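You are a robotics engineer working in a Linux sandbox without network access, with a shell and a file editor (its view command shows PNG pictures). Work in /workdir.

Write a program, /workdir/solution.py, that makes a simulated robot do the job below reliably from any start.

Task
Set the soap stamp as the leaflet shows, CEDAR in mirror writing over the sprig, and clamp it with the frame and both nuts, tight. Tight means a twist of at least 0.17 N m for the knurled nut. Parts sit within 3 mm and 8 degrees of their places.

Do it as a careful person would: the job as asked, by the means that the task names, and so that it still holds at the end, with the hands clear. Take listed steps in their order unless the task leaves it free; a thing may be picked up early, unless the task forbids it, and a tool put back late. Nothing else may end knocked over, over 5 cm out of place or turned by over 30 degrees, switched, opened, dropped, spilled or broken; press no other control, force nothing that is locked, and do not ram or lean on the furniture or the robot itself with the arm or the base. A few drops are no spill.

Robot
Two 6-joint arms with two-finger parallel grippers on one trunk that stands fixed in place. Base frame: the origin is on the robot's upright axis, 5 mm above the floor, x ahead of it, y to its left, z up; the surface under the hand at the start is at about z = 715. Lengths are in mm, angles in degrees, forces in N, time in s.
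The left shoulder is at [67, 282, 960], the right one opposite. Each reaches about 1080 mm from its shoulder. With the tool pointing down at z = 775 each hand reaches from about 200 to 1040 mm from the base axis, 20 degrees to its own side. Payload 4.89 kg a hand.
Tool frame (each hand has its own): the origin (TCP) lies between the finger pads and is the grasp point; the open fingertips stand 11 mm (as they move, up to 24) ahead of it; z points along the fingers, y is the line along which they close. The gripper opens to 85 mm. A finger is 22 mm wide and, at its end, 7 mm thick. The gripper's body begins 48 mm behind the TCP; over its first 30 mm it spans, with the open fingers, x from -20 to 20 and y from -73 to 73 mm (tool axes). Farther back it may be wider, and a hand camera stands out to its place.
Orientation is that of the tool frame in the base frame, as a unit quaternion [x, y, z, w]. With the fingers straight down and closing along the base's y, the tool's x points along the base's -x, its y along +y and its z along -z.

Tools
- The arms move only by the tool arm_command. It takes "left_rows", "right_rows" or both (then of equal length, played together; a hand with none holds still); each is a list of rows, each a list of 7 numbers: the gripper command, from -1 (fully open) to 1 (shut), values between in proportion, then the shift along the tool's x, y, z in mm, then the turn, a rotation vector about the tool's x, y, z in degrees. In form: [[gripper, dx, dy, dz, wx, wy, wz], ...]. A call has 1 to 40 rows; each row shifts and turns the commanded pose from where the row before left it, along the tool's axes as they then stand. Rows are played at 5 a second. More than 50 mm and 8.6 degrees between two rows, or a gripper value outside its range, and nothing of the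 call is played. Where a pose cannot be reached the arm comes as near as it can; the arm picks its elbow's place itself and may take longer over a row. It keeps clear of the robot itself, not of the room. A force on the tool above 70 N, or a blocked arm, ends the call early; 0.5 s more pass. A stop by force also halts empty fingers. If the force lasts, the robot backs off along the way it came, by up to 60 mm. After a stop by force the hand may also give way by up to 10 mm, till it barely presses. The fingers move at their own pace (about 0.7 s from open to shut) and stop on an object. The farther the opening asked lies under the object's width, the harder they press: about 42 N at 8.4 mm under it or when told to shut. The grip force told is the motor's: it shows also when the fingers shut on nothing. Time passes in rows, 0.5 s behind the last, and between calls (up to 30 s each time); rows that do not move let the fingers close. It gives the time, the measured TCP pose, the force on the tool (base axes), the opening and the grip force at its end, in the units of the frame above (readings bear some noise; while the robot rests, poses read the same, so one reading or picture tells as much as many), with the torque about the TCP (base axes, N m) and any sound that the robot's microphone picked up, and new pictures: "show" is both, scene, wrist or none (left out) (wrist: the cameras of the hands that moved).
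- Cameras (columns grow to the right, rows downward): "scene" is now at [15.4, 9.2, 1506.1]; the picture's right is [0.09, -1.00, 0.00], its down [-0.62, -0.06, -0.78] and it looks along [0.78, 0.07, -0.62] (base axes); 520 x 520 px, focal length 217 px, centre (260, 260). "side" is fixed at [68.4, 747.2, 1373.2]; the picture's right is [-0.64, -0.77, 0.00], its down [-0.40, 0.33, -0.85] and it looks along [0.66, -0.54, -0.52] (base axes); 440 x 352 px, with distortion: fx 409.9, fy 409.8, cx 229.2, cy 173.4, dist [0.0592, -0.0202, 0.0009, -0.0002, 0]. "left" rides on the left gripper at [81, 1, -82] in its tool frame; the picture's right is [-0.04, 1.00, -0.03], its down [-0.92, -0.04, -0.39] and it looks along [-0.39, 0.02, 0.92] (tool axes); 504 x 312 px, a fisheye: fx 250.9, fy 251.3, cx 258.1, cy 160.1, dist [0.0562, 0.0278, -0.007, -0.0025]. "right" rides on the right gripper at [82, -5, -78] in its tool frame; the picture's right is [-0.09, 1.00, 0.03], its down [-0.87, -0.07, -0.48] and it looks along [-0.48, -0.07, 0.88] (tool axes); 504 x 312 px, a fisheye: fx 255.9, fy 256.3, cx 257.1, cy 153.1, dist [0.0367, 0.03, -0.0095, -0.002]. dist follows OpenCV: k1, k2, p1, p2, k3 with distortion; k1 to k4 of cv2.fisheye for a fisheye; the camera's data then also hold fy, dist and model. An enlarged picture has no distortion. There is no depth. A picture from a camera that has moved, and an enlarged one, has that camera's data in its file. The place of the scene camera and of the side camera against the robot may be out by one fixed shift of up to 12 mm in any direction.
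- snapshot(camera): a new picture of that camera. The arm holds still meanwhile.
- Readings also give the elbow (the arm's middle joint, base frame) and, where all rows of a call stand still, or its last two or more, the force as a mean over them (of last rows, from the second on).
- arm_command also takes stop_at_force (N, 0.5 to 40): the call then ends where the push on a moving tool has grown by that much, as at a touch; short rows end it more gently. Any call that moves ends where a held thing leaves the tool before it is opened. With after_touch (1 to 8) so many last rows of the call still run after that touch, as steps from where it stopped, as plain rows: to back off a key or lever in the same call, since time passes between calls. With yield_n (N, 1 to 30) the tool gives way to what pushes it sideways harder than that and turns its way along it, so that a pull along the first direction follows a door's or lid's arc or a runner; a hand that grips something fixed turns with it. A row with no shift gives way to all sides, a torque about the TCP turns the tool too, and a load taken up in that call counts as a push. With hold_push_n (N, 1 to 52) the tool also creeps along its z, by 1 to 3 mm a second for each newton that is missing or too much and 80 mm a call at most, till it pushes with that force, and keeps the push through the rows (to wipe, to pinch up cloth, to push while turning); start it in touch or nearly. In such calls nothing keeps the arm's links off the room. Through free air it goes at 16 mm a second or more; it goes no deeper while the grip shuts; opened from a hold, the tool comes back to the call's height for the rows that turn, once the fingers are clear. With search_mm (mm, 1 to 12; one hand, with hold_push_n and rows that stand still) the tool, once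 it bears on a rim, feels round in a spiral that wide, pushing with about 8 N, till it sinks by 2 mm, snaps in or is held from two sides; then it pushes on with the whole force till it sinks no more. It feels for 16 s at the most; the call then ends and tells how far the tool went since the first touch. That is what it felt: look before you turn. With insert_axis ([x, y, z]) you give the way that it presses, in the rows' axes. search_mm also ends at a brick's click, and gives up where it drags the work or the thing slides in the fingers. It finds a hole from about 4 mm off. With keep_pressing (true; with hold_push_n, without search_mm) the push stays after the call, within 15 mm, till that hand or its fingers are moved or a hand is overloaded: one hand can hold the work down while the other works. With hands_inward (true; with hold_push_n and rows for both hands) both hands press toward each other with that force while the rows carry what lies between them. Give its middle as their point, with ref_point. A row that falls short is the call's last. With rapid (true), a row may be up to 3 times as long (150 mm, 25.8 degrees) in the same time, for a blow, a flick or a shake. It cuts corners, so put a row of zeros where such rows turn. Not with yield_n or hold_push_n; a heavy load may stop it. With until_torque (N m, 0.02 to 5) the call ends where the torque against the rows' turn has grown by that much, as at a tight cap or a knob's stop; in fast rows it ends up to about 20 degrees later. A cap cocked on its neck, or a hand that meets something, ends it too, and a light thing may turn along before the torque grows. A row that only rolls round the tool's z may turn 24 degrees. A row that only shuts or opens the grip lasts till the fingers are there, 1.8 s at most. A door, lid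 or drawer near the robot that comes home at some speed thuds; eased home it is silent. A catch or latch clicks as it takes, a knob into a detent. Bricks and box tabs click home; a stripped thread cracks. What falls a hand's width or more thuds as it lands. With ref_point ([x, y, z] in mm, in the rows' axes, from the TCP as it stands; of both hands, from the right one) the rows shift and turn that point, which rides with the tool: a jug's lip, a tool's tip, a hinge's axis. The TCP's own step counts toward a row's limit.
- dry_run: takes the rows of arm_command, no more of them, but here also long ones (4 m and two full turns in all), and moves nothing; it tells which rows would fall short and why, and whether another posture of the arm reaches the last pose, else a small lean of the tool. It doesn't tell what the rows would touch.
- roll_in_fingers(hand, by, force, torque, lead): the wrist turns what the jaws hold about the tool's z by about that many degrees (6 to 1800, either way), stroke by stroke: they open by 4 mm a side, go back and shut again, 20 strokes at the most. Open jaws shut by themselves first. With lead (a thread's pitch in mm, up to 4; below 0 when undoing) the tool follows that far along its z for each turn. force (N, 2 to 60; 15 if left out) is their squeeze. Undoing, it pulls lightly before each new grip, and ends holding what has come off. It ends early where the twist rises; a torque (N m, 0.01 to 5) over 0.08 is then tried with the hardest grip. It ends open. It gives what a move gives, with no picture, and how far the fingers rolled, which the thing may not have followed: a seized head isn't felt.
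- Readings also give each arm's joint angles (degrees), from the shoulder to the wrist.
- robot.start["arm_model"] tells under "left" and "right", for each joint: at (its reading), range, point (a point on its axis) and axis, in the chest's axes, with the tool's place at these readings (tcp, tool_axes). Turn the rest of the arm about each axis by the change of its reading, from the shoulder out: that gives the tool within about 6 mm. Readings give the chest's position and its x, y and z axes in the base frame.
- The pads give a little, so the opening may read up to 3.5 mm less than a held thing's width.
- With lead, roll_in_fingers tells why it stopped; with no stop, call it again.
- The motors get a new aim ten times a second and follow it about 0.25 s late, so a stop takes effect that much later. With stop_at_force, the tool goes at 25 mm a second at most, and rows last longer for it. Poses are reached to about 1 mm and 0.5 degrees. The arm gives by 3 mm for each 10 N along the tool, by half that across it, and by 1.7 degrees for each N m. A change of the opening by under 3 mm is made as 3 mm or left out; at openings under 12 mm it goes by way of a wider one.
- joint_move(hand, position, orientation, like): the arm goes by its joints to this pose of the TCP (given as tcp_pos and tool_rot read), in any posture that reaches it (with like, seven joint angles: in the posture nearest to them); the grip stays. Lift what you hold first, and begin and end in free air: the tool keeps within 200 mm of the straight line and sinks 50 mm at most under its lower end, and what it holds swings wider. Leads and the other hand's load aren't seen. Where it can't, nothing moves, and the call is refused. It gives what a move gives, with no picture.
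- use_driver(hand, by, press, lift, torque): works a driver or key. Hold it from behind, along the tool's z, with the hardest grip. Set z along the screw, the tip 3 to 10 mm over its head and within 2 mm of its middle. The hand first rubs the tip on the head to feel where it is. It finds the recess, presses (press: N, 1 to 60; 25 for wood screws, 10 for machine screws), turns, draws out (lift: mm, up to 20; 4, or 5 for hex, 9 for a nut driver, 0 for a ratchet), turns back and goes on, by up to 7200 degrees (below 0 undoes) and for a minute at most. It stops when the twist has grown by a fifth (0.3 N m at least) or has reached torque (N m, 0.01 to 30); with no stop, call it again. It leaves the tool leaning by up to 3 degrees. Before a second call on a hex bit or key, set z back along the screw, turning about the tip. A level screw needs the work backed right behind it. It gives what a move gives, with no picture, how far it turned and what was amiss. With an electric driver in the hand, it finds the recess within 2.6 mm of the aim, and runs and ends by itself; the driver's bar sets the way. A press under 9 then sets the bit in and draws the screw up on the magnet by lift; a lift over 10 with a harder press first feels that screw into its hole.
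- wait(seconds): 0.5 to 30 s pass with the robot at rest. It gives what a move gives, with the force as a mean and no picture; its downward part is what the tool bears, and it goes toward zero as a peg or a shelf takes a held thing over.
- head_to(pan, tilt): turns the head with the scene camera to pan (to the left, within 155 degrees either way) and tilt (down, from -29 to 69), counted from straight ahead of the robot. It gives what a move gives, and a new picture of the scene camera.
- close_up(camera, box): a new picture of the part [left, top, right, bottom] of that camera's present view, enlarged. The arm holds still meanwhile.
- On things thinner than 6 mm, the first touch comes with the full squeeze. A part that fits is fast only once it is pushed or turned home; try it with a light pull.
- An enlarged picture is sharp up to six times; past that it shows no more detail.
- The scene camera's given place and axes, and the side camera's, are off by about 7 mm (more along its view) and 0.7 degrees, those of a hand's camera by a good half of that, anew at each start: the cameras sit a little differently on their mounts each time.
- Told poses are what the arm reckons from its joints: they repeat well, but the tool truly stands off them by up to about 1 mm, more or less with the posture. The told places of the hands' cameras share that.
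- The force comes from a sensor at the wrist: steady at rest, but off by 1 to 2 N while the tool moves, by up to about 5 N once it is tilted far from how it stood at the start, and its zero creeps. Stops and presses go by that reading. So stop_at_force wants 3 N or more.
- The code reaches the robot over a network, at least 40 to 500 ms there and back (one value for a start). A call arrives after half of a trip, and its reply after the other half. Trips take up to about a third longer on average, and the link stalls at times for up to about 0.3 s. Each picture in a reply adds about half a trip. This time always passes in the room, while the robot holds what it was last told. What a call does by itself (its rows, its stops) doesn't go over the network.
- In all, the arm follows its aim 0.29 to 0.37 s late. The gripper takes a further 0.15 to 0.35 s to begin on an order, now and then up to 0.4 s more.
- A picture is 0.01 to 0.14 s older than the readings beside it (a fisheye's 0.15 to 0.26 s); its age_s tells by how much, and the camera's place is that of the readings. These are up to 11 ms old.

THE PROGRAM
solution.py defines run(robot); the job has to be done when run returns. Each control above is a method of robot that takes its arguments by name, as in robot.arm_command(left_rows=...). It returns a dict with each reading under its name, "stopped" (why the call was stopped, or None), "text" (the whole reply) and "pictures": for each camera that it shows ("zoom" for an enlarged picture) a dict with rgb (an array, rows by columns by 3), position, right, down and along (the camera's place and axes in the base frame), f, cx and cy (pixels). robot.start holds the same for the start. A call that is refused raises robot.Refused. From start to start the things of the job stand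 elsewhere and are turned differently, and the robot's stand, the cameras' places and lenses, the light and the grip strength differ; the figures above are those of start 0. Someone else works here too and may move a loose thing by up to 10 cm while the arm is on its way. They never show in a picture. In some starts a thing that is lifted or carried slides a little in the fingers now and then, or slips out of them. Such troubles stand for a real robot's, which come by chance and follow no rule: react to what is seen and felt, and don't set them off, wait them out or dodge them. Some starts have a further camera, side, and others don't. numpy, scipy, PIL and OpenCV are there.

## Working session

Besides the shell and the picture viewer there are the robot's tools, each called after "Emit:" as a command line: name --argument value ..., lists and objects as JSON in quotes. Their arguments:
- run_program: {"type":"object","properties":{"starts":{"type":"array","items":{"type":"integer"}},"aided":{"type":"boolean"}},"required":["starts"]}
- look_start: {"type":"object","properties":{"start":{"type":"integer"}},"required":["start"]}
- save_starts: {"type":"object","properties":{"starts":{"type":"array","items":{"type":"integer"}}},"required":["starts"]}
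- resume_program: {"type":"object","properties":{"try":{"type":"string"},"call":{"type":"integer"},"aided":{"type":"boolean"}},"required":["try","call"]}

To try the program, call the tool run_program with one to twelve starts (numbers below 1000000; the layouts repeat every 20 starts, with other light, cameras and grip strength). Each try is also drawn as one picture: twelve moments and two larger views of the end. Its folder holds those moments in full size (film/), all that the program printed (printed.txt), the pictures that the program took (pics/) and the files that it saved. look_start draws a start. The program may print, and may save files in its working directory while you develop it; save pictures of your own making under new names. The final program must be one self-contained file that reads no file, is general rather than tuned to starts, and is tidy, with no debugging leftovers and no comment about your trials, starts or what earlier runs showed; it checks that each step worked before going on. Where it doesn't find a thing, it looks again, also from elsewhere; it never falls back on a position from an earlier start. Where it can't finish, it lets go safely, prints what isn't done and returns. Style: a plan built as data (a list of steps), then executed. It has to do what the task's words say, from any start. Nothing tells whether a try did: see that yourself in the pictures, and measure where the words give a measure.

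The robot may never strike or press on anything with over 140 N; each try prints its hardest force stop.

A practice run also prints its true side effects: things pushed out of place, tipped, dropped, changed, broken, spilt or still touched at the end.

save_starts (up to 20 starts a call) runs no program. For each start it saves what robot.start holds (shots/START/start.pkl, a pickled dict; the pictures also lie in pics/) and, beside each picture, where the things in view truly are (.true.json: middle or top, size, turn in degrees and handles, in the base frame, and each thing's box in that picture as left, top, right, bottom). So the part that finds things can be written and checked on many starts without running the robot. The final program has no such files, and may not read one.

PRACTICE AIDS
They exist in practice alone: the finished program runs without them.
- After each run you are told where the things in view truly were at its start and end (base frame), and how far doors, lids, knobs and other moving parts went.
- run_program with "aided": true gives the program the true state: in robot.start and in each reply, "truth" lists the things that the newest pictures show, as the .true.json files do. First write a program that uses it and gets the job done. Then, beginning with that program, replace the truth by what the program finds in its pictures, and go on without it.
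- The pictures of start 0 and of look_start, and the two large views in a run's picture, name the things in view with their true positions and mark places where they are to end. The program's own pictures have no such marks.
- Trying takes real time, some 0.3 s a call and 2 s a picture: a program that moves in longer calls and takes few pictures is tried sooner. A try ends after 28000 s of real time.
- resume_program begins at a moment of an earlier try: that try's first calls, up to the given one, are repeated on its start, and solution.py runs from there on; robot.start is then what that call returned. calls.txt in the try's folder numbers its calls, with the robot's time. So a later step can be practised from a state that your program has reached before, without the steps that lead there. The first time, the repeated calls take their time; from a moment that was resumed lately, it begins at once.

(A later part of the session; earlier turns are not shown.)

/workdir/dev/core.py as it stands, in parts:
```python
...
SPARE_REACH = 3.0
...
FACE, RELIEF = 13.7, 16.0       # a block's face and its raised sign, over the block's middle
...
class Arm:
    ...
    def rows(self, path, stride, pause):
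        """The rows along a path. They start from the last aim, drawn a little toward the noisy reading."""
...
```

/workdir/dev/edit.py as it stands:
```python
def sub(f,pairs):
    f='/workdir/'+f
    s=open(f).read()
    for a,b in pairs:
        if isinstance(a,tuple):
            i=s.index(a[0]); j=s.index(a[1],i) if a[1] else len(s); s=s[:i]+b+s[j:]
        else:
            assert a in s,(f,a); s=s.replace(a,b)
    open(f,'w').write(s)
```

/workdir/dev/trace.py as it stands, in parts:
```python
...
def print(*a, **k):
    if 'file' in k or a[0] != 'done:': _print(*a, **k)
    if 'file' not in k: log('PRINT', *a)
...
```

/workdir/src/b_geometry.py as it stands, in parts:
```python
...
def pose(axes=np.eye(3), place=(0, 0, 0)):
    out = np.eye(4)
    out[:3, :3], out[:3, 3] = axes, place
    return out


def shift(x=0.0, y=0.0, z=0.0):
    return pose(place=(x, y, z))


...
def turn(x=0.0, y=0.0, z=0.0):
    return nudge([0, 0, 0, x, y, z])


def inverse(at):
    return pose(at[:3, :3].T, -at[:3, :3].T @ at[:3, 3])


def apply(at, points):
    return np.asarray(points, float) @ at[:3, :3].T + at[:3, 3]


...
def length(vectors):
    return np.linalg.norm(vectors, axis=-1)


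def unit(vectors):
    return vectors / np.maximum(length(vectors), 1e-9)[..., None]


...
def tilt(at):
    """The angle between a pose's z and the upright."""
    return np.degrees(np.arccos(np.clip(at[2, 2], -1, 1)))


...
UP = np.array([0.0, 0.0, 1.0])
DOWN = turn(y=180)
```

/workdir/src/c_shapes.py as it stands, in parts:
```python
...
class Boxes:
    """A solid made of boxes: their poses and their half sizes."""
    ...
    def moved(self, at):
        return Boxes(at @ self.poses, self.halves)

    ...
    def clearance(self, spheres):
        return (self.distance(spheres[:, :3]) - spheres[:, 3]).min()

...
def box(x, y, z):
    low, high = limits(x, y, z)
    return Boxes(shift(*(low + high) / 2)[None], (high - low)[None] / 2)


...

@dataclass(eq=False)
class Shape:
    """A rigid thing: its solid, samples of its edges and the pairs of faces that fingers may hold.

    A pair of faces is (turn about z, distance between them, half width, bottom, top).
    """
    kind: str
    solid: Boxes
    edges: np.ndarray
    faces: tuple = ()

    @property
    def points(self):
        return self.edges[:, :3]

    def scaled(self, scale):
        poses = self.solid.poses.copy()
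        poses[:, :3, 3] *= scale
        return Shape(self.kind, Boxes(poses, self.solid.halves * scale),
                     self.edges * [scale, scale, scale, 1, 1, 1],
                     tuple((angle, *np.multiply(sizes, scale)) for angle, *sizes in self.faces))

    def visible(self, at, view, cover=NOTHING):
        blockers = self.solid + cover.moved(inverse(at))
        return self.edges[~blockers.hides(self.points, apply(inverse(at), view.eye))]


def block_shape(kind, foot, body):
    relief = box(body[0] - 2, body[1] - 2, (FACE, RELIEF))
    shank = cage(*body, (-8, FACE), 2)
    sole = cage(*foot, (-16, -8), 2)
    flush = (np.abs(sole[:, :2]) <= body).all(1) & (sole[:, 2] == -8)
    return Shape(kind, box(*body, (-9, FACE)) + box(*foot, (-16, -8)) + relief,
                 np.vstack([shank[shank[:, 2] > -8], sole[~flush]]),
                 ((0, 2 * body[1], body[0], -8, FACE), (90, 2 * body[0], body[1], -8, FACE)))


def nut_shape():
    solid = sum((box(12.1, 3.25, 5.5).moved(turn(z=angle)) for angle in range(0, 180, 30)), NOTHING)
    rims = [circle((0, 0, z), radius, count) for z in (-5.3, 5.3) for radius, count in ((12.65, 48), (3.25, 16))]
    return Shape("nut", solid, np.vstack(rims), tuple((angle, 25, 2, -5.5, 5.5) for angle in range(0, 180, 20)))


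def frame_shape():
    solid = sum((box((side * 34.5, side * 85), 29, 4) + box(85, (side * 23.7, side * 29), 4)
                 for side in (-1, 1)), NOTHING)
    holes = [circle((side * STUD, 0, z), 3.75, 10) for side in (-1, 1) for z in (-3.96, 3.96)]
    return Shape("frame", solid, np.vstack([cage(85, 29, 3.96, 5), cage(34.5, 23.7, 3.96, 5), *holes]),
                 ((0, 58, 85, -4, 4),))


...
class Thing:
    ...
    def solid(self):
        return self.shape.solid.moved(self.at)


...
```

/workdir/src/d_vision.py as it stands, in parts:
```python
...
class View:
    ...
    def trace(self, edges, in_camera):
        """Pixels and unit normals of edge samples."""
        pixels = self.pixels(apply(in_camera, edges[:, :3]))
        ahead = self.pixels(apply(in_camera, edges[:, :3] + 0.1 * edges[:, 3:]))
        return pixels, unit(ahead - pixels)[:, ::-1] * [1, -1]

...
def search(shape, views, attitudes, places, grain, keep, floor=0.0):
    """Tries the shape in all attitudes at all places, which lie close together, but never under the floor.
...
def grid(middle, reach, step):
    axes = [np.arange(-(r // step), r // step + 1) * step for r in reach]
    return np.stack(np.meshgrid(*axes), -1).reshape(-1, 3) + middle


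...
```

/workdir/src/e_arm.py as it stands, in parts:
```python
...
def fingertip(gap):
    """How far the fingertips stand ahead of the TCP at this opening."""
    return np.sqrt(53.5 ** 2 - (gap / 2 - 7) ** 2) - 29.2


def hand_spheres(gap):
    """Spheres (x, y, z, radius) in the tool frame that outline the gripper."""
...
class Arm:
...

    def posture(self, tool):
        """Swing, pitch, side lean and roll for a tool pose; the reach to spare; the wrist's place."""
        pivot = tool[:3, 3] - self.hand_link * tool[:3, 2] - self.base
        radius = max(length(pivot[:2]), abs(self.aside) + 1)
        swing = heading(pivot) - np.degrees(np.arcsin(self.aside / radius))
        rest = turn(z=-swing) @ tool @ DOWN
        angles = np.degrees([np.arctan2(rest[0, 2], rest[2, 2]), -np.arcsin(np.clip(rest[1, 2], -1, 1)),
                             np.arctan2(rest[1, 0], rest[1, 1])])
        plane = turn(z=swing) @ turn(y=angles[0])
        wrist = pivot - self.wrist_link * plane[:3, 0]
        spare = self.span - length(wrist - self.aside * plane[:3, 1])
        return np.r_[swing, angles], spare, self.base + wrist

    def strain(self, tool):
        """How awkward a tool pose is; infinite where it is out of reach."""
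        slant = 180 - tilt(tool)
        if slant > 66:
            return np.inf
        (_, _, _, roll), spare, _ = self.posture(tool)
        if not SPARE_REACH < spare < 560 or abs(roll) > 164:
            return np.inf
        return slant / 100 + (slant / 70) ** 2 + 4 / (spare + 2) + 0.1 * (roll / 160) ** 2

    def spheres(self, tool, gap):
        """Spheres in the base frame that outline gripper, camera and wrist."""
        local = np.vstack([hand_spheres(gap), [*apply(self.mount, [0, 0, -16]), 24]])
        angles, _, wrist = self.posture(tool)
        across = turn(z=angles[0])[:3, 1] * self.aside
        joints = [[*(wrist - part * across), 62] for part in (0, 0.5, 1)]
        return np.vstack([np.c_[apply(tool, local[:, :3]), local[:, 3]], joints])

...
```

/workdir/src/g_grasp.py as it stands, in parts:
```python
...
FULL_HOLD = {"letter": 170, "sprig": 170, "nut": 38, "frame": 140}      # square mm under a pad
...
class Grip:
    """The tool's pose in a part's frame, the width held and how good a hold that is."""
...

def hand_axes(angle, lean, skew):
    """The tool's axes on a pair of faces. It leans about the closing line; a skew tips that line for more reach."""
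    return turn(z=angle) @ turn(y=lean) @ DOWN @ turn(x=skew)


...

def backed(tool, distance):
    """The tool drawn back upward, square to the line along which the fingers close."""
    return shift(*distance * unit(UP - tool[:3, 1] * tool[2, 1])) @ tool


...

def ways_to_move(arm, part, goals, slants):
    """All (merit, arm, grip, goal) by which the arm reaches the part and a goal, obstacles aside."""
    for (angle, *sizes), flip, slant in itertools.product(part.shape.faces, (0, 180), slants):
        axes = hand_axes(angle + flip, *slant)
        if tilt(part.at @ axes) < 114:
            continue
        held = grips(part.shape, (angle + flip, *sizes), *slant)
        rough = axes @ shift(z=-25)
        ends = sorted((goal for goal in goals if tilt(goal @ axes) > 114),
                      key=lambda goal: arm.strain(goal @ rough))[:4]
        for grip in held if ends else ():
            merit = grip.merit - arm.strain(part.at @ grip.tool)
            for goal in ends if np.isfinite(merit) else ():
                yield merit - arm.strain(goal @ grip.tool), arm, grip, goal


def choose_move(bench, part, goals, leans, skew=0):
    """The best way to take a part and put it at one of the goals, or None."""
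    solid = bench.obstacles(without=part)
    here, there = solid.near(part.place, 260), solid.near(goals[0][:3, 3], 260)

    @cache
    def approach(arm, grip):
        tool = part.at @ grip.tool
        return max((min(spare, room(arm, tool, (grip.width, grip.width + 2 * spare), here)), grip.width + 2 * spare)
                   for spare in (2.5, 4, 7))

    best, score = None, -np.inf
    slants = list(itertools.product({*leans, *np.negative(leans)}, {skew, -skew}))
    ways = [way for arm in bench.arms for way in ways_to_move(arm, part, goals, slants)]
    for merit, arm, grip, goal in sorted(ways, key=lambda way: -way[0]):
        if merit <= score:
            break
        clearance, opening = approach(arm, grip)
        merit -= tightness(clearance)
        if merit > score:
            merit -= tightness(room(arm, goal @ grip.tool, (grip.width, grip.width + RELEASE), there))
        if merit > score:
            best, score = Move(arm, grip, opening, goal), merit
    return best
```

Emit:
run_program --starts '[41,47,53,30,28,31,37,26,20,24,25,29]'

```text
start 41: the program ran to its end; ended at 2342 s after 638 calls; force stops 0; side effects: none; picture: runs/012_start41/film.png
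truly, at the start (base frame, mm): letter block middle [966.0, 280.0, 749.0], turned 153.0 degrees; letter block middle [858.0, 407.0, 749.0], turned -36.0 degrees; letter block middle [923.0, 392.0, 749.0], turned -71.0 degrees; letter block middle [776.0, 285.0, 749.0], turned -104.0 degrees; letter block middle [946.0, 327.0, 740.0], turned 22.0 degrees; sprig block middle [777.0, -230.0, 744.0], turned -34.0 degrees; clamp frame middle [936.0, -197.0, 749.0], turned -44.0 degrees; knurled nut middle [869.0, -317.0, 739.0], turned 64.0 degrees; knurled nut middle [814.0, -270.0, 739.0], turned 168.0 degrees
truly, at the end (base frame, mm): letter block middle [828.0, 35.0, 740.0], turned -153.0 degrees; letter block middle [895.0, 36.0, 761.0], turned -83.0 degrees; letter block middle [893.0, 49.0, 761.0], turned -83.0 degrees; letter block middle [892.0, 61.0, 761.0], turned -83.0 degrees; letter block middle [890.0, 74.0, 761.0], turned -83.0 degrees; sprig block middle [776.0, -230.0, 744.0], turned -34.0 degrees; clamp frame middle [936.0, -197.0, 749.0], turned -44.0 degrees; knurled nut middle [869.0, -317.0, 739.0], turned 64.0 degrees; knurled nut middle [814.0, -269.0, 739.0], turned 168.0 degrees
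truly, parts that move: brown carton left wall turns from 90 (shut) to 0 (open) degrees: 2 at the start, 2 to 2 on the way, 2 at the end; brown carton left bottom flap turns from 90 (shut) to 0 (open) degrees: 0 at the start, 0 to 0 on the way, 0 at the end; brown carton front bottom flap turns from 90 (shut) to 0 (open) degrees: 0 at the start, 0 to 0 on the way, 0 at the end; brown carton back bottom flap turns from 90 (shut) to 0 (open) degrees: 0 at the start, 0 to 0 on the way, 0 at the end
set the letter R: the letter slipped out of the fingers
set the letter C: the letter slipped out of the fingers
set the letter C: no grip gets at the letter
set the letter C: no grip gets at the letter
set the letter C: no grip gets at the letter
set the letter C: no grip gets at the letter
set the letter C: no grip gets at the letter
set the letter C: no grip gets at the letter
set the letter C: no grip gets at the letter
not done: set the letter C
not done: set the sprig
not done: lay the frame on
not done: screw the left nut tight
not done: screw the right nut tight
calls 638 pictures 262 cpu 786

start 47: the program ran to its end; ended at 1692 s after 457 calls; force stops 0; side effects: none; picture: runs/012_start47/film.png
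truly, at the start (base frame, mm): letter block middle [948.0, 413.0, 740.0], turned 55.0 degrees; letter block middle [821.0, -3.0, 740.0], turned -131.0 degrees; letter block middle [890.0, 460.0, 740.0], turned 94.0 degrees; letter block middle [771.0, 377.0, 740.0], turned 33.0 degrees; letter block middle [924.0, 504.0, 740.0], turned 118.0 degrees; sprig block middle [774.0, -136.0, 735.0], turned 11.0 degrees; clamp frame middle [953.0, -105.0, 740.0], turned -85.0 degrees; knurled nut middle [923.0, -296.0, 719.0], turned -112.0 degrees; knurled nut middle [899.0, -167.0, 730.0], turned -179.0 degrees
truly, at the end (base frame, mm): letter block middle [898.0, 102.0, 752.0], turned -85.0 degrees; letter block middle [897.0, 114.0, 752.0], turned -85.0 degrees; letter block middle [896.0, 126.0, 752.0], turned -85.0 degrees; letter block middle [895.0, 139.0, 752.0], turned -85.0 degrees; letter block middle [894.0, 151.0, 752.0], turned -85.0 degrees; sprig block middle [869.0, 124.0, 752.0], turned -85.0 degrees; clamp frame middle [884.0, 125.0, 749.0], turned 95.0 degrees; knurled nut middle [890.0, 58.0, 758.0], turned 90.0 degrees; knurled nut middle [877.0, 193.0, 758.0], turned -2.0 degrees
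truly, parts that move: brown carton left bottom flap turns from 90 (shut) to 0 (open) degrees: 0 at the start, 0 to 0 on the way, 0 at the end; brown carton back top flap turns from 90 (shut) to 0 (open) degrees: 0 at the start, 0 to 0 on the way, 0 at the end; brown carton back wall turns from 90 (shut) to 0 (open) degrees: 178 at the start, 178 to 178 on the way, 178 at the end; brown carton back bottom flap turns from 90 (shut) to 0 (open) degrees: 0 at the start, 0 to 0 on the way, 0 at the end
screw the left nut tight: the nut slipped out of the fingers
screw the left nut tight: the nut slipped out of the fingers
calls 457 pictures 129 cpu 244

start 53: the program ran to its end; ended at 2742 s after 803 calls; force stops 0; side effects: none; picture: runs/012_start53/film.png
truly, at the start (base frame, mm): letter block middle [958.0, 450.0, 739.0], turned -64.0 degrees; letter block middle [875.0, 204.0, 739.0], turned 101.0 degrees; letter block middle [959.0, 390.0, 739.0], turned 3.0 degrees; letter block middle [790.0, 426.0, 739.0], turned -176.0 degrees; letter block middle [964.0, 305.0, 739.0], turned 114.0 degrees; sprig block middle [863.0, -99.0, 739.0], turned 93.0 degrees; clamp frame middle [979.0, -118.0, 739.0], turned 50.0 degrees; knurled nut middle [910.0, -320.0, 718.0], turned 92.0 degrees; knurled nut middle [823.0, -140.0, 729.0], turned 103.0 degrees
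truly, at the end (base frame, mm): letter block middle [916.0, 76.0, 750.0], turned -87.0 degrees; letter block middle [916.0, 89.0, 750.0], turned -87.0 degrees; letter block middle [915.0, 101.0, 750.0], turned -87.0 degrees; letter block middle [914.0, 113.0, 750.0], turned -87.0 degrees; letter block middle [914.0, 125.0, 750.0], turned -87.0 degrees; sprig block middle [888.0, 99.0, 750.0], turned -87.0 degrees; clamp frame middle [902.0, 100.0, 747.0], turned -87.0 degrees; knurled nut middle [906.0, 33.0, 756.0], turned 69.0 degrees; knurled nut middle [899.0, 167.0, 756.0], turned 69.0 degrees
truly, parts that move: brown carton left wall turns from 90 (shut) to 0 (open) degrees: 2 at the start, 2 to 2 on the way, 2 at the end; brown carton back bottom flap turns from 90 (shut) to 0 (open) degrees: 0 at the start, 0 to 0 on the way, 0 at the end; brown carton back wall turns from 90 (shut) to 0 (open) degrees: 178 at the start, 178 to 178 on the way, 178 at the end; brown carton front bottom flap turns from 90 (shut) to 0 (open) degrees: 0 at the start, 0 to 0 on the way, 0 at the end; brown carton left bottom flap turns from 90 (shut) to 0 (open) degrees: 0 at the start, 0 to 0 on the way, 0 at the end
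set the letter D: the letter slipped out of the fingers
set the letter D: the letter slipped out of the fingers
set the letter D: the letter slipped out of the fingers
lay the frame on: the frame slipped out of the fingers
screw the left nut tight: the fingers did not shut squarely on the nut
calls 803 pictures 250 cpu 372

start 30: the program ran to its end; ended at 1539 s after 372 calls; force stops 0; side effects: none; picture: runs/012_start30/film.png
truly, at the start (base frame, mm): letter block middle [887.0, 152.0, 739.0], turned -86.0 degrees; letter block middle [715.0, -36.0, 739.0], turned 15.0 degrees; letter block middle [908.0, 356.0, 739.0], turned -116.0 degrees; letter block middle [726.0, 321.0, 739.0], turned -160.0 degrees; letter block middle [933.0, 331.0, 739.0], turned -34.0 degrees; sprig block middle [655.0, -305.0, 733.0], turned -157.0 degrees; clamp frame middle [842.0, -239.0, 739.0], turned -93.0 degrees; knurled nut middle [712.0, -415.0, 718.0], turned -81.0 degrees; knurled nut middle [662.0, -368.0, 723.0], turned -82.0 degrees
truly, at the end (base frame, mm): letter block middle [817.0, -26.0, 750.0], turned -93.0 degrees; letter block middle [818.0, -13.0, 750.0], turned -93.0 degrees; letter block middle [818.0, 0.0, 750.0], turned -93.0 degrees; letter block middle [818.0, 12.0, 750.0], turned -93.0 degrees; letter block middle [820.0, 24.0, 750.0], turned -93.0 degrees; sprig block middle [791.0, 0.0, 750.0], turned -93.0 degrees; clamp frame middle [806.0, 0.0, 747.0], turned -93.0 degrees; knurled nut middle [803.0, -68.0, 756.0], turned 38.0 degrees; knurled nut middle [809.0, 67.0, 756.0], turned 40.0 degrees
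truly, parts that move: brown carton back top flap turns from 90 (shut) to 0 (open) degrees: 0 at the start, 0 to 0 on the way, 0 at the end; brown carton back wall turns from 90 (shut) to 0 (open) degrees: 178 at the start, 178 to 178 on the way, 178 at the end; brown carton back bottom flap turns from 90 (shut) to 0 (open) degrees: 0 at the start, 0 to 0 on the way, 0 at the end
calls 372 pictures 99 cpu 203

start 28: the program ran to its end; ended at 1598 s after 411 calls; force stops 0; side effects: none; picture: runs/012_start28/film.png
truly, at the start (base frame, mm): letter block middle [789.0, 167.0, 745.0], turned 85.0 degrees; letter block middle [624.0, -97.0, 745.0], turned 90.0 degrees; letter block middle [835.0, 278.0, 745.0], turned 131.0 degrees; letter block middle [768.0, 387.0, 745.0], turned 32.0 degrees; letter block middle [794.0, 363.0, 745.0], turned -25.0 degrees; sprig block middle [573.0, -192.0, 739.0], turned 14.0 degrees; clamp frame middle [756.0, -255.0, 745.0], turned -142.0 degrees; knurled nut middle [548.0, -303.0, 724.0], turned 164.0 degrees; knurled nut middle [718.0, -414.0, 724.0], turned 124.0 degrees; stamp leaflet middle [999.0, 347.0, 851.0], turned -95.0 degrees; type holder middle [730.0, -1.0, 748.0], turned -95.0 degrees; type board middle [730.0, -1.0, 730.0], turned -95.0 degrees
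truly, at the end (base frame, mm): letter block middle [740.0, -27.0, 757.0], turned -95.0 degrees; letter block middle [742.0, -14.0, 757.0], turned -95.0 degrees; letter block middle [743.0, -1.0, 757.0], turned -95.0 degrees; letter block middle [743.0, 11.0, 757.0], turned -95.0 degrees; letter block middle [745.0, 24.0, 757.0], turned -95.0 degrees; sprig block middle [715.0, 1.0, 757.0], turned -95.0 degrees; clamp frame middle [730.0, 0.0, 754.0], turned -95.0 degrees; knurled nut middle [736.0, 68.0, 763.0], turned -88.0 degrees; knurled nut middle [724.0, -70.0, 763.0], turned -56.0 degrees
set the letter C: the part has slid too far in the fingers
calls 411 pictures 119 cpu 212

start 31: the program ran to its end; ended at 1974 s after 570 calls; force stops 0; side effects: none; picture: runs/012_start31/film.png
truly, at the start (base frame, mm): letter block middle [744.0, 330.0, 741.0], turned 56.0 degrees; letter block middle [604.0, 222.0, 741.0], turned -22.0 degrees; letter block middle [796.0, 155.0, 741.0], turned 78.0 degrees; letter block middle [663.0, 300.0, 741.0], turned -9.0 degrees; letter block middle [822.0, 149.0, 741.0], turned -57.0 degrees; sprig block middle [612.0, -257.0, 737.0], turned -162.0 degrees; clamp frame middle [780.0, -268.0, 741.0], turned 117.0 degrees; knurled nut middle [720.0, -432.0, 720.0], turned -55.0 degrees; knurled nut middle [608.0, -310.0, 720.0], turned 146.0 degrees; type holder middle [723.0, -16.0, 743.0], turned -87.0 degrees; type board middle [723.0, -16.0, 726.0], turned -87.0 degrees; stamp leaflet middle [946.0, 361.0, 847.0], turned -87.0 degrees
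truly, at the end (base frame, mm): letter block middle [737.0, -39.0, 752.0], turned -86.0 degrees; letter block middle [736.0, -26.0, 752.0], turned -87.0 degrees; letter block middle [735.0, -14.0, 752.0], turned -87.0 degrees; letter block middle [735.0, -2.0, 752.0], turned -87.0 degrees; letter block middle [734.0, 10.0, 752.0], turned -87.0 degrees; sprig block middle [708.0, -16.0, 752.0], turned -87.0 degrees; clamp frame middle [723.0, -15.0, 749.0], turned -87.0 degrees; knurled nut middle [727.0, -83.0, 758.0], turned 3.0 degrees; knurled nut middle [719.0, 51.0, 758.0], turned -137.0 degrees
set the letter E: the letter slipped out of the fingers
set the letter E: the letter slipped out of the fingers
set the letter C: the letter slipped out of the fingers
calls 570 pictures 190 cpu 309

start 37: the program ran to its end; ended at 2063 s after 556 calls; force stops 0; side effects: none; picture: runs/012_start37/film.png
truly, at the start (base frame, mm): letter block middle [782.0, 160.0, 746.0], turned 83.0 degrees; letter block middle [624.0, -66.0, 746.0], turned 86.0 degrees; letter block middle [834.0, 169.0, 746.0], turned 42.0 degrees; letter block middle [697.0, 339.0, 746.0], turned -81.0 degrees; letter block middle [783.0, 320.0, 746.0], turned 135.0 degrees; sprig block middle [582.0, -412.0, 735.0], turned -53.0 degrees; clamp frame middle [736.0, -268.0, 746.0], turned -51.0 degrees; knurled nut middle [664.0, -423.0, 725.0], turned -151.0 degrees; knurled nut middle [702.0, -364.0, 736.0], turned 71.0 degrees; type holder middle [719.0, -5.0, 749.0], turned -97.0 degrees; type board middle [719.0, -5.0, 731.0], turned -97.0 degrees
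truly, at the end (base frame, mm): letter block middle [728.0, -31.0, 758.0], turned -97.0 degrees; letter block middle [730.0, -18.0, 758.0], turned -97.0 degrees; letter block middle [731.0, -6.0, 758.0], turned -97.0 degrees; letter block middle [732.0, 7.0, 758.0], turned -97.0 degrees; letter block middle [734.0, 19.0, 758.0], turned -97.0 degrees; sprig block middle [704.0, -3.0, 758.0], turned -97.0 degrees; clamp frame middle [718.0, -5.0, 755.0], turned 83.0 degrees; knurled nut middle [710.0, -73.0, 764.0], turned -133.0 degrees; knurled nut middle [727.0, 64.0, 764.0], turned 40.0 degrees
truly, parts that move: brown carton back wall turns from 90 (shut) to 0 (open) degrees: 178 at the start, 178 to 178 on the way, 178 at the end; brown carton back bottom flap turns from 90 (shut) to 0 (open) degrees: 0 at the start, 0 to 0 on the way, 0 at the end
set the letter R: the letter slipped out of the fingers
set the letter R: the letter slipped out of the fingers
calls 556 pictures 171 cpu 234

start 26: the program ran to its end; ended at 1545 s after 394 calls; force stops 0; side effects: none; picture: runs/012_start26/film.png
truly, at the start (base frame, mm): letter block middle [931.0, 172.0, 745.0], turned 22.0 degrees; letter block middle [751.0, -96.0, 745.0], turned -53.0 degrees; letter block middle [939.0, 239.0, 745.0], turned -178.0 degrees; letter block middle [698.0, 236.0, 729.0], turned -87.0 degrees; letter block middle [951.0, 291.0, 745.0], turned -6.0 degrees; sprig block middle [817.0, -427.0, 740.0], turned 141.0 degrees; clamp frame middle [876.0, -263.0, 742.0], turned 157.0 degrees; knurled nut middle [889.0, -425.0, 724.0], turned -33.0 degrees; knurled nut middle [623.0, -251.0, 724.0], turned -155.0 degrees; type holder middle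 [849.0, -25.0, 748.0], turned -89.0 degrees; type board middle [849.0, -25.0, 730.0], turned -89.0 degrees
truly, at the end (base frame, mm): letter block middle [863.0, -48.0, 756.0], turned -88.0 degrees; letter block middle [862.0, -36.0, 756.0], turned -89.0 degrees; letter block middle [862.0, -23.0, 756.0], turned -89.0 degrees; letter block middle [861.0, -11.0, 756.0], turned -89.0 degrees; letter block middle [861.0, 1.0, 756.0], turned -88.0 degrees; sprig block middle [835.0, -25.0, 756.0], turned -88.0 degrees; clamp frame middle [849.0, -24.0, 753.0], turned -88.0 degrees; knurled nut middle [851.0, -92.0, 762.0], turned 43.0 degrees; knurled nut middle [848.0, 43.0, 762.0], turned -126.0 degrees
truly, parts that move: brown carton left wall turns from 90 (shut) to 0 (open) degrees: 2 at the start, 2 to 2 on the way, 2 at the end; brown carton left bottom flap turns from 90 (shut) to 0 (open) degrees: 0 at the start, 0 to 0 on the way, 0 at the end
screw the left nut tight: the nut slipped out of the fingers
calls 394 pictures 109 cpu 156

start 20: the program ran to its end; ended at 1432 s after 354 calls; force stops 0; side effects: none; picture: runs/012_start20/film.png
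truly, at the start (base frame, mm): letter block middle [739.0, 313.0, 743.0], turned -144.0 degrees; letter block middle [631.0, 196.0, 743.0], turned -161.0 degrees; letter block middle [734.0, 469.0, 743.0], turned -46.0 degrees; letter block middle [623.0, 418.0, 743.0], turned 136.0 degrees; letter block middle [779.0, 285.0, 743.0], turned -27.0 degrees; sprig block middle [596.0, -144.0, 743.0], turned -85.0 degrees; clamp frame middle [753.0, -158.0, 743.0], turned 85.0 degrees; knurled nut middle [678.0, -178.0, 732.0], turned 179.0 degrees; knurled nut middle [662.0, -370.0, 721.0], turned 157.0 degrees; type holder middle [678.0, 82.0, 746.0], turned -86.0 degrees; type board middle [678.0, 82.0, 727.0], turned -86.0 degrees; stamp leaflet middle [894.0, 454.0, 848.0], turned -86.0 degrees; cedar block middle [869.0, 199.0, 725.0], turned 113.0 degrees
truly, at the end (base frame, mm): letter block middle [691.0, 57.0, 755.0], turned -86.0 degrees; letter block middle [690.0, 71.0, 755.0], turned -86.0 degrees; letter block middle [690.0, 84.0, 755.0], turned -86.0 degrees; letter block middle [689.0, 96.0, 755.0], turned -86.0 degrees; letter block middle [688.0, 109.0, 755.0], turned -86.0 degrees; sprig block middle [662.0, 82.0, 755.0], turned -86.0 degrees; clamp frame middle [677.0, 82.0, 752.0], turned 94.0 degrees; knurled nut middle [672.0, 153.0, 761.0], turned -138.0 degrees; knurled nut middle [681.0, 12.0, 761.0], turned -145.0 degrees
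calls 354 pictures 98 cpu 177

start 24: the program ran to its end; ended at 1485 s after 355 calls; force stops 0; side effects: none; picture: runs/012_start24/film.png
truly, at the start (base frame, mm): letter block middle [805.0, 185.0, 742.0], turned -54.0 degrees; letter block middle [726.0, 162.0, 742.0], turned 147.0 degrees; letter block middle [761.0, 335.0, 742.0], turned -44.0 degrees; letter block middle [626.0, 382.0, 742.0], turned 37.0 degrees; letter block middle [786.0, 245.0, 742.0], turned -18.0 degrees; sprig block middle [602.0, -241.0, 731.0], turned -17.0 degrees; clamp frame middle [776.0, -192.0, 742.0], turned 113.0 degrees; knurled nut middle [739.0, -387.0, 721.0], turned 99.0 degrees; knurled nut middle [658.0, -324.0, 732.0], turned -176.0 degrees; type holder middle [714.0, 30.0, 744.0], turned -83.0 degrees; type board middle [714.0, 30.0, 727.0], turned -83.0 degrees; stamp leaflet middle [919.0, 421.0, 848.0], turned -83.0 degrees
truly, at the end (base frame, mm): letter block middle [729.0, 9.0, 753.0], turned -83.0 degrees; letter block middle [727.0, 21.0, 753.0], turned -83.0 degrees; letter block middle [726.0, 33.0, 753.0], turned -83.0 degrees; letter block middle [724.0, 45.0, 753.0], turned -83.0 degrees; letter block middle [723.0, 57.0, 753.0], turned -83.0 degrees; sprig block middle [699.0, 28.0, 753.0], turned -83.0 degrees; clamp frame middle [714.0, 30.0, 750.0], turned -83.0 degrees; knurled nut middle [722.0, -36.0, 759.0], turned 17.0 degrees; knurled nut middle [705.0, 97.0, 759.0], turned 97.0 degrees
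calls 355 pictures 95 cpu 168

start 25: the program ran to its end; ended at 1467 s after 359 calls; force stops 0; side effects: none; picture: runs/012_start25/film.png
truly, at the start (base frame, mm): letter block middle [860.0, 296.0, 740.0], turned 119.0 degrees; letter block middle [689.0, 88.0, 740.0], turned -75.0 degrees; letter block middle [866.0, 241.0, 740.0], turned 165.0 degrees; letter block middle [766.0, 321.0, 740.0], turned -92.0 degrees; letter block middle [870.0, 131.0, 740.0], turned -63.0 degrees; sprig block middle [638.0, -351.0, 740.0], turned -129.0 degrees; clamp frame middle [775.0, -276.0, 740.0], turned -96.0 degrees; knurled nut middle [606.0, -395.0, 730.0], turned -41.0 degrees; knurled nut middle [592.0, -316.0, 719.0], turned 83.0 degrees; type holder middle [752.0, -35.0, 743.0], turned -96.0 degrees; type board middle [752.0, -35.0, 725.0], turned -96.0 degrees; stamp leaflet middle [1030.0, 311.0, 846.0], turned -96.0 degrees; teal t-shirt middle [993.0, -155.0, 746.0], its own corners (two of the hem, then the upper outer ends) [[1071.0, -153.0, 715.0], [1010.0, -164.0, 715.0], [979.0, -62.0, 715.0], [1050.0, -231.0, 715.0]], the middle of its top edge [918.0, -111.0, 720.0], 20% lying open
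truly, at the end (base frame, mm): letter block middle [761.0, -61.0, 752.0], turned -96.0 degrees; letter block middle [763.0, -48.0, 752.0], turned -96.0 degrees; letter block middle [765.0, -36.0, 752.0], turned -96.0 degrees; letter block middle [766.0, -24.0, 752.0], turned -96.0 degrees; letter block middle [767.0, -11.0, 752.0], turned -96.0 degrees; sprig block middle [737.0, -34.0, 752.0], turned -96.0 degrees; clamp frame middle [752.0, -35.0, 749.0], turned -96.0 degrees; knurled nut middle [745.0, -103.0, 758.0], turned -29.0 degrees; knurled nut middle [759.0, 33.0, 758.0], turned 71.0 degrees
truly, parts that move: brown carton left bottom flap turns from 90 (shut) to 0 (open) degrees: 0 at the start, 0 to 0 on the way, 0 at the end; brown carton front bottom flap turns from 90 (shut) to 0 (open) degrees: 0 at the start, 0 to 0 on the way, 0 at the end
calls 359 pictures 102 cpu 153

start 29: the program ran to its end; ended at 1904 s after 502 calls; force stops 0; side effects: none; picture: runs/012_start29/film.png
truly, at the start (base frame, mm): letter block middle [833.0, 365.0, 737.0], turned 64.0 degrees; letter block middle [744.0, 241.0, 737.0], turned 144.0 degrees; letter block middle [817.0, 130.0, 737.0], turned -114.0 degrees; letter block middle [735.0, 339.0, 737.0], turned 141.0 degrees; letter block middle [863.0, 203.0, 737.0], turned 38.0 degrees; sprig block middle [635.0, -423.0, 726.0], turned -16.0 degrees; clamp frame middle [752.0, -270.0, 737.0], turned -138.0 degrees; knurled nut middle [607.0, -312.0, 727.0], turned -90.0 degrees; knurled nut middle [527.0, -369.0, 716.0], turned 110.0 degrees; type holder middle [723.0, -10.0, 740.0], turned -96.0 degrees; type board middle [723.0, -10.0, 722.0], turned -96.0 degrees
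truly, at the end (base frame, mm): letter block middle [732.0, -38.0, 749.0], turned -97.0 degrees; letter block middle [733.0, -24.0, 749.0], turned -97.0 degrees; letter block middle [735.0, -11.0, 749.0], turned -97.0 degrees; letter block middle [737.0, 1.0, 749.0], turned -97.0 degrees; letter block middle [738.0, 14.0, 749.0], turned -97.0 degrees; sprig block middle [707.0, -8.0, 749.0], turned -97.0 degrees; clamp frame middle [722.0, -10.0, 746.0], turned -97.0 degrees; knurled nut middle [730.0, 59.0, 755.0], turned -72.0 degrees; knurled nut middle [714.0, -79.0, 755.0], turned 164.0 degrees
truly, parts that move: brown carton back bottom flap turns from 90 (shut) to 0 (open) degrees: 0 at the start, 0 to 0 on the way, 0 at the end
set the letter A: the letter slipped out of the fingers
lay the frame on: the frame slipped out of the fingers
screw the left nut tight: the nut is no longer where it was
calls 502 pictures 159 cpu 215
```

```bash
cd /workdir/dev; cat > slips.py <<'E'
import glob,re,sys,collections
tot=collections.Counter(); sl=collections.Counter()
for f in sorted(sum((glob.glob('/workdir/runs/%s_*/trace.txt'%a) for a in sys.argv[1:]),[])):
    out=''; cur=None; rows=[]
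    for l in open(f):
        m=re.search(r"choose_move -> \((\S+), '(\w+)', 'grip', array\((\[.*?\])\), 'merit ([\d.]+)",l)
        if m: cur=(m.group(1).strip("'"),float(m.group(4)))
        if re.match(r' *\d+ +\d+ take',l): rows.append([cur,''])
        if 'PRINT' in l and ('slipped' in l or 'left the tool' in l): rows[-1][1]='!'
        if 'PRINT' in l and 'slid too' in l: rows[-1][1]='~'
    print(f.split('/')[-2],' '.join(c[0][0]+x for c,x in rows))
    if any(x for _,x in rows):
        for c,x in rows:
            k=(c[0] if c[0] in('nut','frame','sprig') else 'letter',c[1]>1); tot[k]+=1; sl[k]+=x=='!'
print({k:(sl[k],tot[k]) for k in tot})
E
python3 slips.py 011 012; grep -E "locate inspect letter" ../runs/012_start41/trace.txt | tail -1; grep -B4 "PRINT set the letter C: the letter slipped" ../runs/012_start41/trace.txt | cut -c1-200
```

```text
011_start1 N N N N N N N N N N N N N N N N N N N N N N N N N N N N N
011_start10 R A! A D E C s f n n n n n
011_start11 R A D E C s f n n
011_start13 R A D E C s s
011_start17 R A D E C s f n
011_start18 N N N N N R A D E C s f n n
011_start19 R N N N A D E C s f n n n n~ n
011_start2 R R A D E C s f n n
011_start3 R A D E C N s f n n
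011_start6 R! R N A D E! N E C s f! f! f~
011_start7 R A D E C s
011_start8 R A D E C s f! f n n n n n
012_start20 R A D E C s f n n
012_start24 R A D E C s f n n
012_start25 R A D E C s f n n
012_start26 R N A D E C s f n! n
012_start28 R A D E C~ C s f n n
012_start29 R A! N A D E C s f! f n n n
012_start30 R A D E C s f n n n
012_start31 R A D E! E! E C! C s f n n
012_start37 R! N! N R A D E C s f n n
012_start41 N! N R A D E C C!
012_start47 R A D E C s f f n! n! n n n
012_start53 R A D! N N D! N N D! N D E C s s f! f f n n n n n
{('letter', True): (4, 25), ('letter', False): (10, 64), ('sprig', True): (0, 12), ('frame', True): (0, 2), ('nut', True): (0, 5), ('nut', False): (3, 31), ('frame', False): (5, 16)}
 625 3114   locate inspect letter 0.80 [   3.88  -52.28  -14.43 -108.62   26.82  114.02] ev157
 333 1496     move straddle l at [  16.   -226.79    4.24] err [-0.76  0.58 -0.24] F [ 0.3 -1.1  1.1] gap 31.7 
 334 1499     move set_fingers l at [  16.   -226.79    4.34] err [0. 0. 0.] F [-0.1 -0.7  1.1] gap 17.7 
 335 1502     move take l at [  18.87 -221.44    8.95] err [ 0.06 -0.24 -0.3 ] F [ 0.  -1.  -0.3] gap 17.7 
 335 1502 lower_in 
 336 1508 PRINT set the letter C: the letter slipped out of the fingers
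```

```bash
cd /workdir/dev; python3 - <<'E'
from edit import sub
sub('src/b_geometry.py',[("np.clip(at[2, 2], -1, 1)","np.clip(at[..., 2, 2], -1, 1)")])
sub('src/c_shapes.py',[
(("@dataclass(eq=False)\nclass Shape","    kind: str"),'''@dataclass(eq=False)
class Faces:
    """Two opposite faces that fingers may hold: the y sides of a box with this pose and these half sizes."""
    at: np.ndarray
    halves: np.ndarray

    def scaled(self, scale):
        return Faces(pose(self.at[:3, :3], self.at[:3, 3] * scale), np.multiply(self.halves, scale))


@dataclass(eq=False)
class Shape:
    """A rigid thing: its solid, samples of its edges and its pairs of faces."""
'''),
("""        return Shape(self.kind, Boxes(poses, self.solid.halves * scale),
                     self.edges * [scale, scale, scale, 1, 1, 1],
                     tuple((angle, *np.multiply(sizes, scale)) for angle, *sizes in self.faces))
""","""        return Shape(self.kind, Boxes(poses, self.solid.halves * scale), self.edges * [scale, scale, scale, 1, 1, 1],
                     tuple(faces.scaled(scale) for faces in self.faces))
"""),
("""    return Shape(kind, box(*body, (-9, FACE)) + box(*foot, (-16, -8)) + relief,
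                 np.vstack([shank[shank[:, 2] > -8], sole[~flush]]),
                 ((0, 2 * body[1], body[0], -8, FACE), (90, 2 * body[0], body[1], -8, FACE)))
""","""    middle, half = shift(z=(FACE - 8) / 2), (FACE + 8) / 2
    faces = (Faces(middle, (*body, half)), Faces(middle @ turn(z=90), (*body[::-1], half)),
             Faces(turn(x=90), (body[0] - 2.5, RELIEF, body[1] - 2.5)))
    return Shape(kind, box(*body, (-9, FACE)) + box(*foot, (-16, -8)) + relief,
                 np.vstack([shank[shank[:, 2] > -8], sole[~flush]]), faces)
"""),
("""    return Shape("nut", solid, np.vstack(rims), tuple((angle, 25, 2, -5.5, 5.5) for angle in range(0, 180, 20)))
""","""    faces = tuple(Faces(turn(z=angle), (2, 12.5, 5.5)) for angle in range(0, 180, 20))
    return Shape("nut", solid, np.vstack(rims), (*faces, Faces(turn(x=90), (9, 5.5, 9))))
"""),
("((0, 58, 85, -4, 4),))","(Faces(turn(), (85, 29, 4)),))"),
])
sub('src/e_arm.py',[
(("    def posture(self, tool):","    def spheres"),'''    def posture(self, tool):
        """For one tool pose or many: swing, pitch, side lean and roll; the reach to spare; the wrist's place."""
        x, y, z, place = np.moveaxis(tool[..., :3, :], -1, 0)
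        pivot = place - self.hand_link * z - self.base
        radius = np.maximum(length(pivot[..., :2]), abs(self.aside) + 1)
        swing = np.arctan2(pivot[..., 1], pivot[..., 0]) - np.arcsin(self.aside / radius)
        ahead = np.stack([np.cos(swing), np.sin(swing), 0 * swing], -1)
        across = np.cross(UP, ahead)
        pitch = np.arctan2(-dot(ahead, z), -z[..., 2])
        lean, roll = np.arcsin(np.clip(dot(across, z), -1, 1)), np.arctan2(-dot(across, x), dot(across, y))
        wrist = pivot - self.wrist_link * (np.cos(pitch)[..., None] * ahead - np.sin(pitch)[..., None] * UP)
        spare = self.span - length(wrist - self.aside * across)
        return np.degrees([swing, pitch, lean, roll]), spare, self.base + wrist

    def strain(self, tool):
        """How awkward one tool pose or each of many is; infinite where it is out of reach."""
        (_, _, _, roll), spare, _ = self.posture(tool)
        slant = 180 - tilt(tool)
        strain = slant / 100 + (slant / 70) ** 2 + 4 / (np.abs(spare) + 2) + 0.1 * (roll / 160) ** 2
        return np.where((slant < 66) & (spare > SPARE_REACH) & (spare < 560) & (np.abs(roll) < 164), strain, np.inf)

''')])
sub('src/b_geometry.py',[("def unit(vectors):","def dot(first, second):\n    return np.sum(first * second, -1)\n\n\ndef unit(vectors):")])
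sub('src/g_grasp.py',[
(("def hand_axes","def backed"),'''def hand_axes(flip, lean, skew):
    """The tool's axes on a pair of faces. It leans about the closing line; a skew tips that line for more reach."""
    return turn(z=flip) @ turn(y=lean) @ DOWN @ turn(x=skew)


@cache
def grips(shape, faces, flip, lean, skew):
    """The grips on a pair of faces that hold enough of them and touch the part nowhere else."""
    axes, (half, spacing, height) = hand_axes(flip, lean, skew), faces.halves
    both = [grid([0, y, 0], (half - 0.25, 0, height - 0.25), 0.5) for y in (-spacing, spacing)]
    across, _, along = apply(inverse(axes), both).T
    hand = hand_spheres(2 * spacing + 0.6 + (2 * height + 6) * np.radians(abs(skew)))
    hand = np.vstack([hand + [x, 0, 2, 0] for x in (-2, 2)])
    sides = range(-60, 61, 10) if shape.kind == "frame" else range(-14, 15, 2)
    found = []
    for side, depth in itertools.product(sides, np.arange(-6, 14, 1.5 if height > 7.5 else 0.75)):
        area = 0.25 * np.sum((np.abs(across - side) < 11) & (along < depth) & (along > depth - 36), 0).min()
        hold = min(area / FULL_HOLD[shape.kind], 1)
        tool = faces.at @ axes @ shift(side, 0, depth - fingertip(2 * spacing))
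        if hold > 0.25 and shape.solid.moved(inverse(tool)).clearance(hand) > 0:
            found.append(Grip(tool, 2 * spacing, 1.2 * hold - 0.02 * abs(side) - (hold < 0.33)))
    return found


'''),
(("def ways_to_move","def choose_move"),'''def ways_to_move(arm, part, goals, slants, suits):
    """All (merit, arm, grip, goal) by which the arm reaches the part and a goal, obstacles aside."""
    for faces, slant in itertools.product(part.shape.faces, slants):
        axes = faces.at @ hand_axes(*slant)
        ends = goals[tilt(goals @ axes) > 114]
        if len(ends) and tilt(part.at @ axes) > 114 and (held := [*filter(suits, grips(part.shape, faces, *slant))]):
            tools = np.array([grip.tool for grip in held])
            strains = arm.strain(part.at @ tools)[:, None] + arm.strain(ends @ tools[:, None])
            for grip, strain in zip(held, strains):
                yield from ((grip.merit - strain[end], arm, grip, ends[end]) for end in np.argsort(strain)[:4]
                            if np.isfinite(strain[end]))


'''),
("def choose_move(bench, part, goals, leans, skew=0):\n    \"\"\"The best way to take a part and put it at one of the goals, or None.\"\"\"",
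 "def choose_move(bench, part, goals, leans, skew=0, suits=None):\n    \"\"\"The best way to take a part in a grip that suits and to put it at one of the goals, or None.\"\"\""),
("list(itertools.product({*leans","list(itertools.product((0, 180), {*leans"),
("ways_to_move(arm, part, goals, slants)]","ways_to_move(arm, part, np.array(goals), slants, suits)]"),
])
E
grep -n "choose_move\|LEANS" ../src/h_job.py
```

```text
106:    moves = (choose_move(bench, part, resting(part.shape, spot + 0.8 * skew * UP, attitudes), LEANS, skew)
131:        move = part.name and choose_move(bench, part, equivalents(part.shape, bench.pose_of(seat)), leans)
177:    move = fetch(bench, seat, LEANS[:7])
187:    move = fetch(bench, seat, LEANS[:7])
193:    move = fetch(bench, seat, LEANS[:6])
203:        move = choose_move(bench, nut, [nut.at], LEANS[:3])
208:        move = fetch(bench, seat, LEANS[:3])
```

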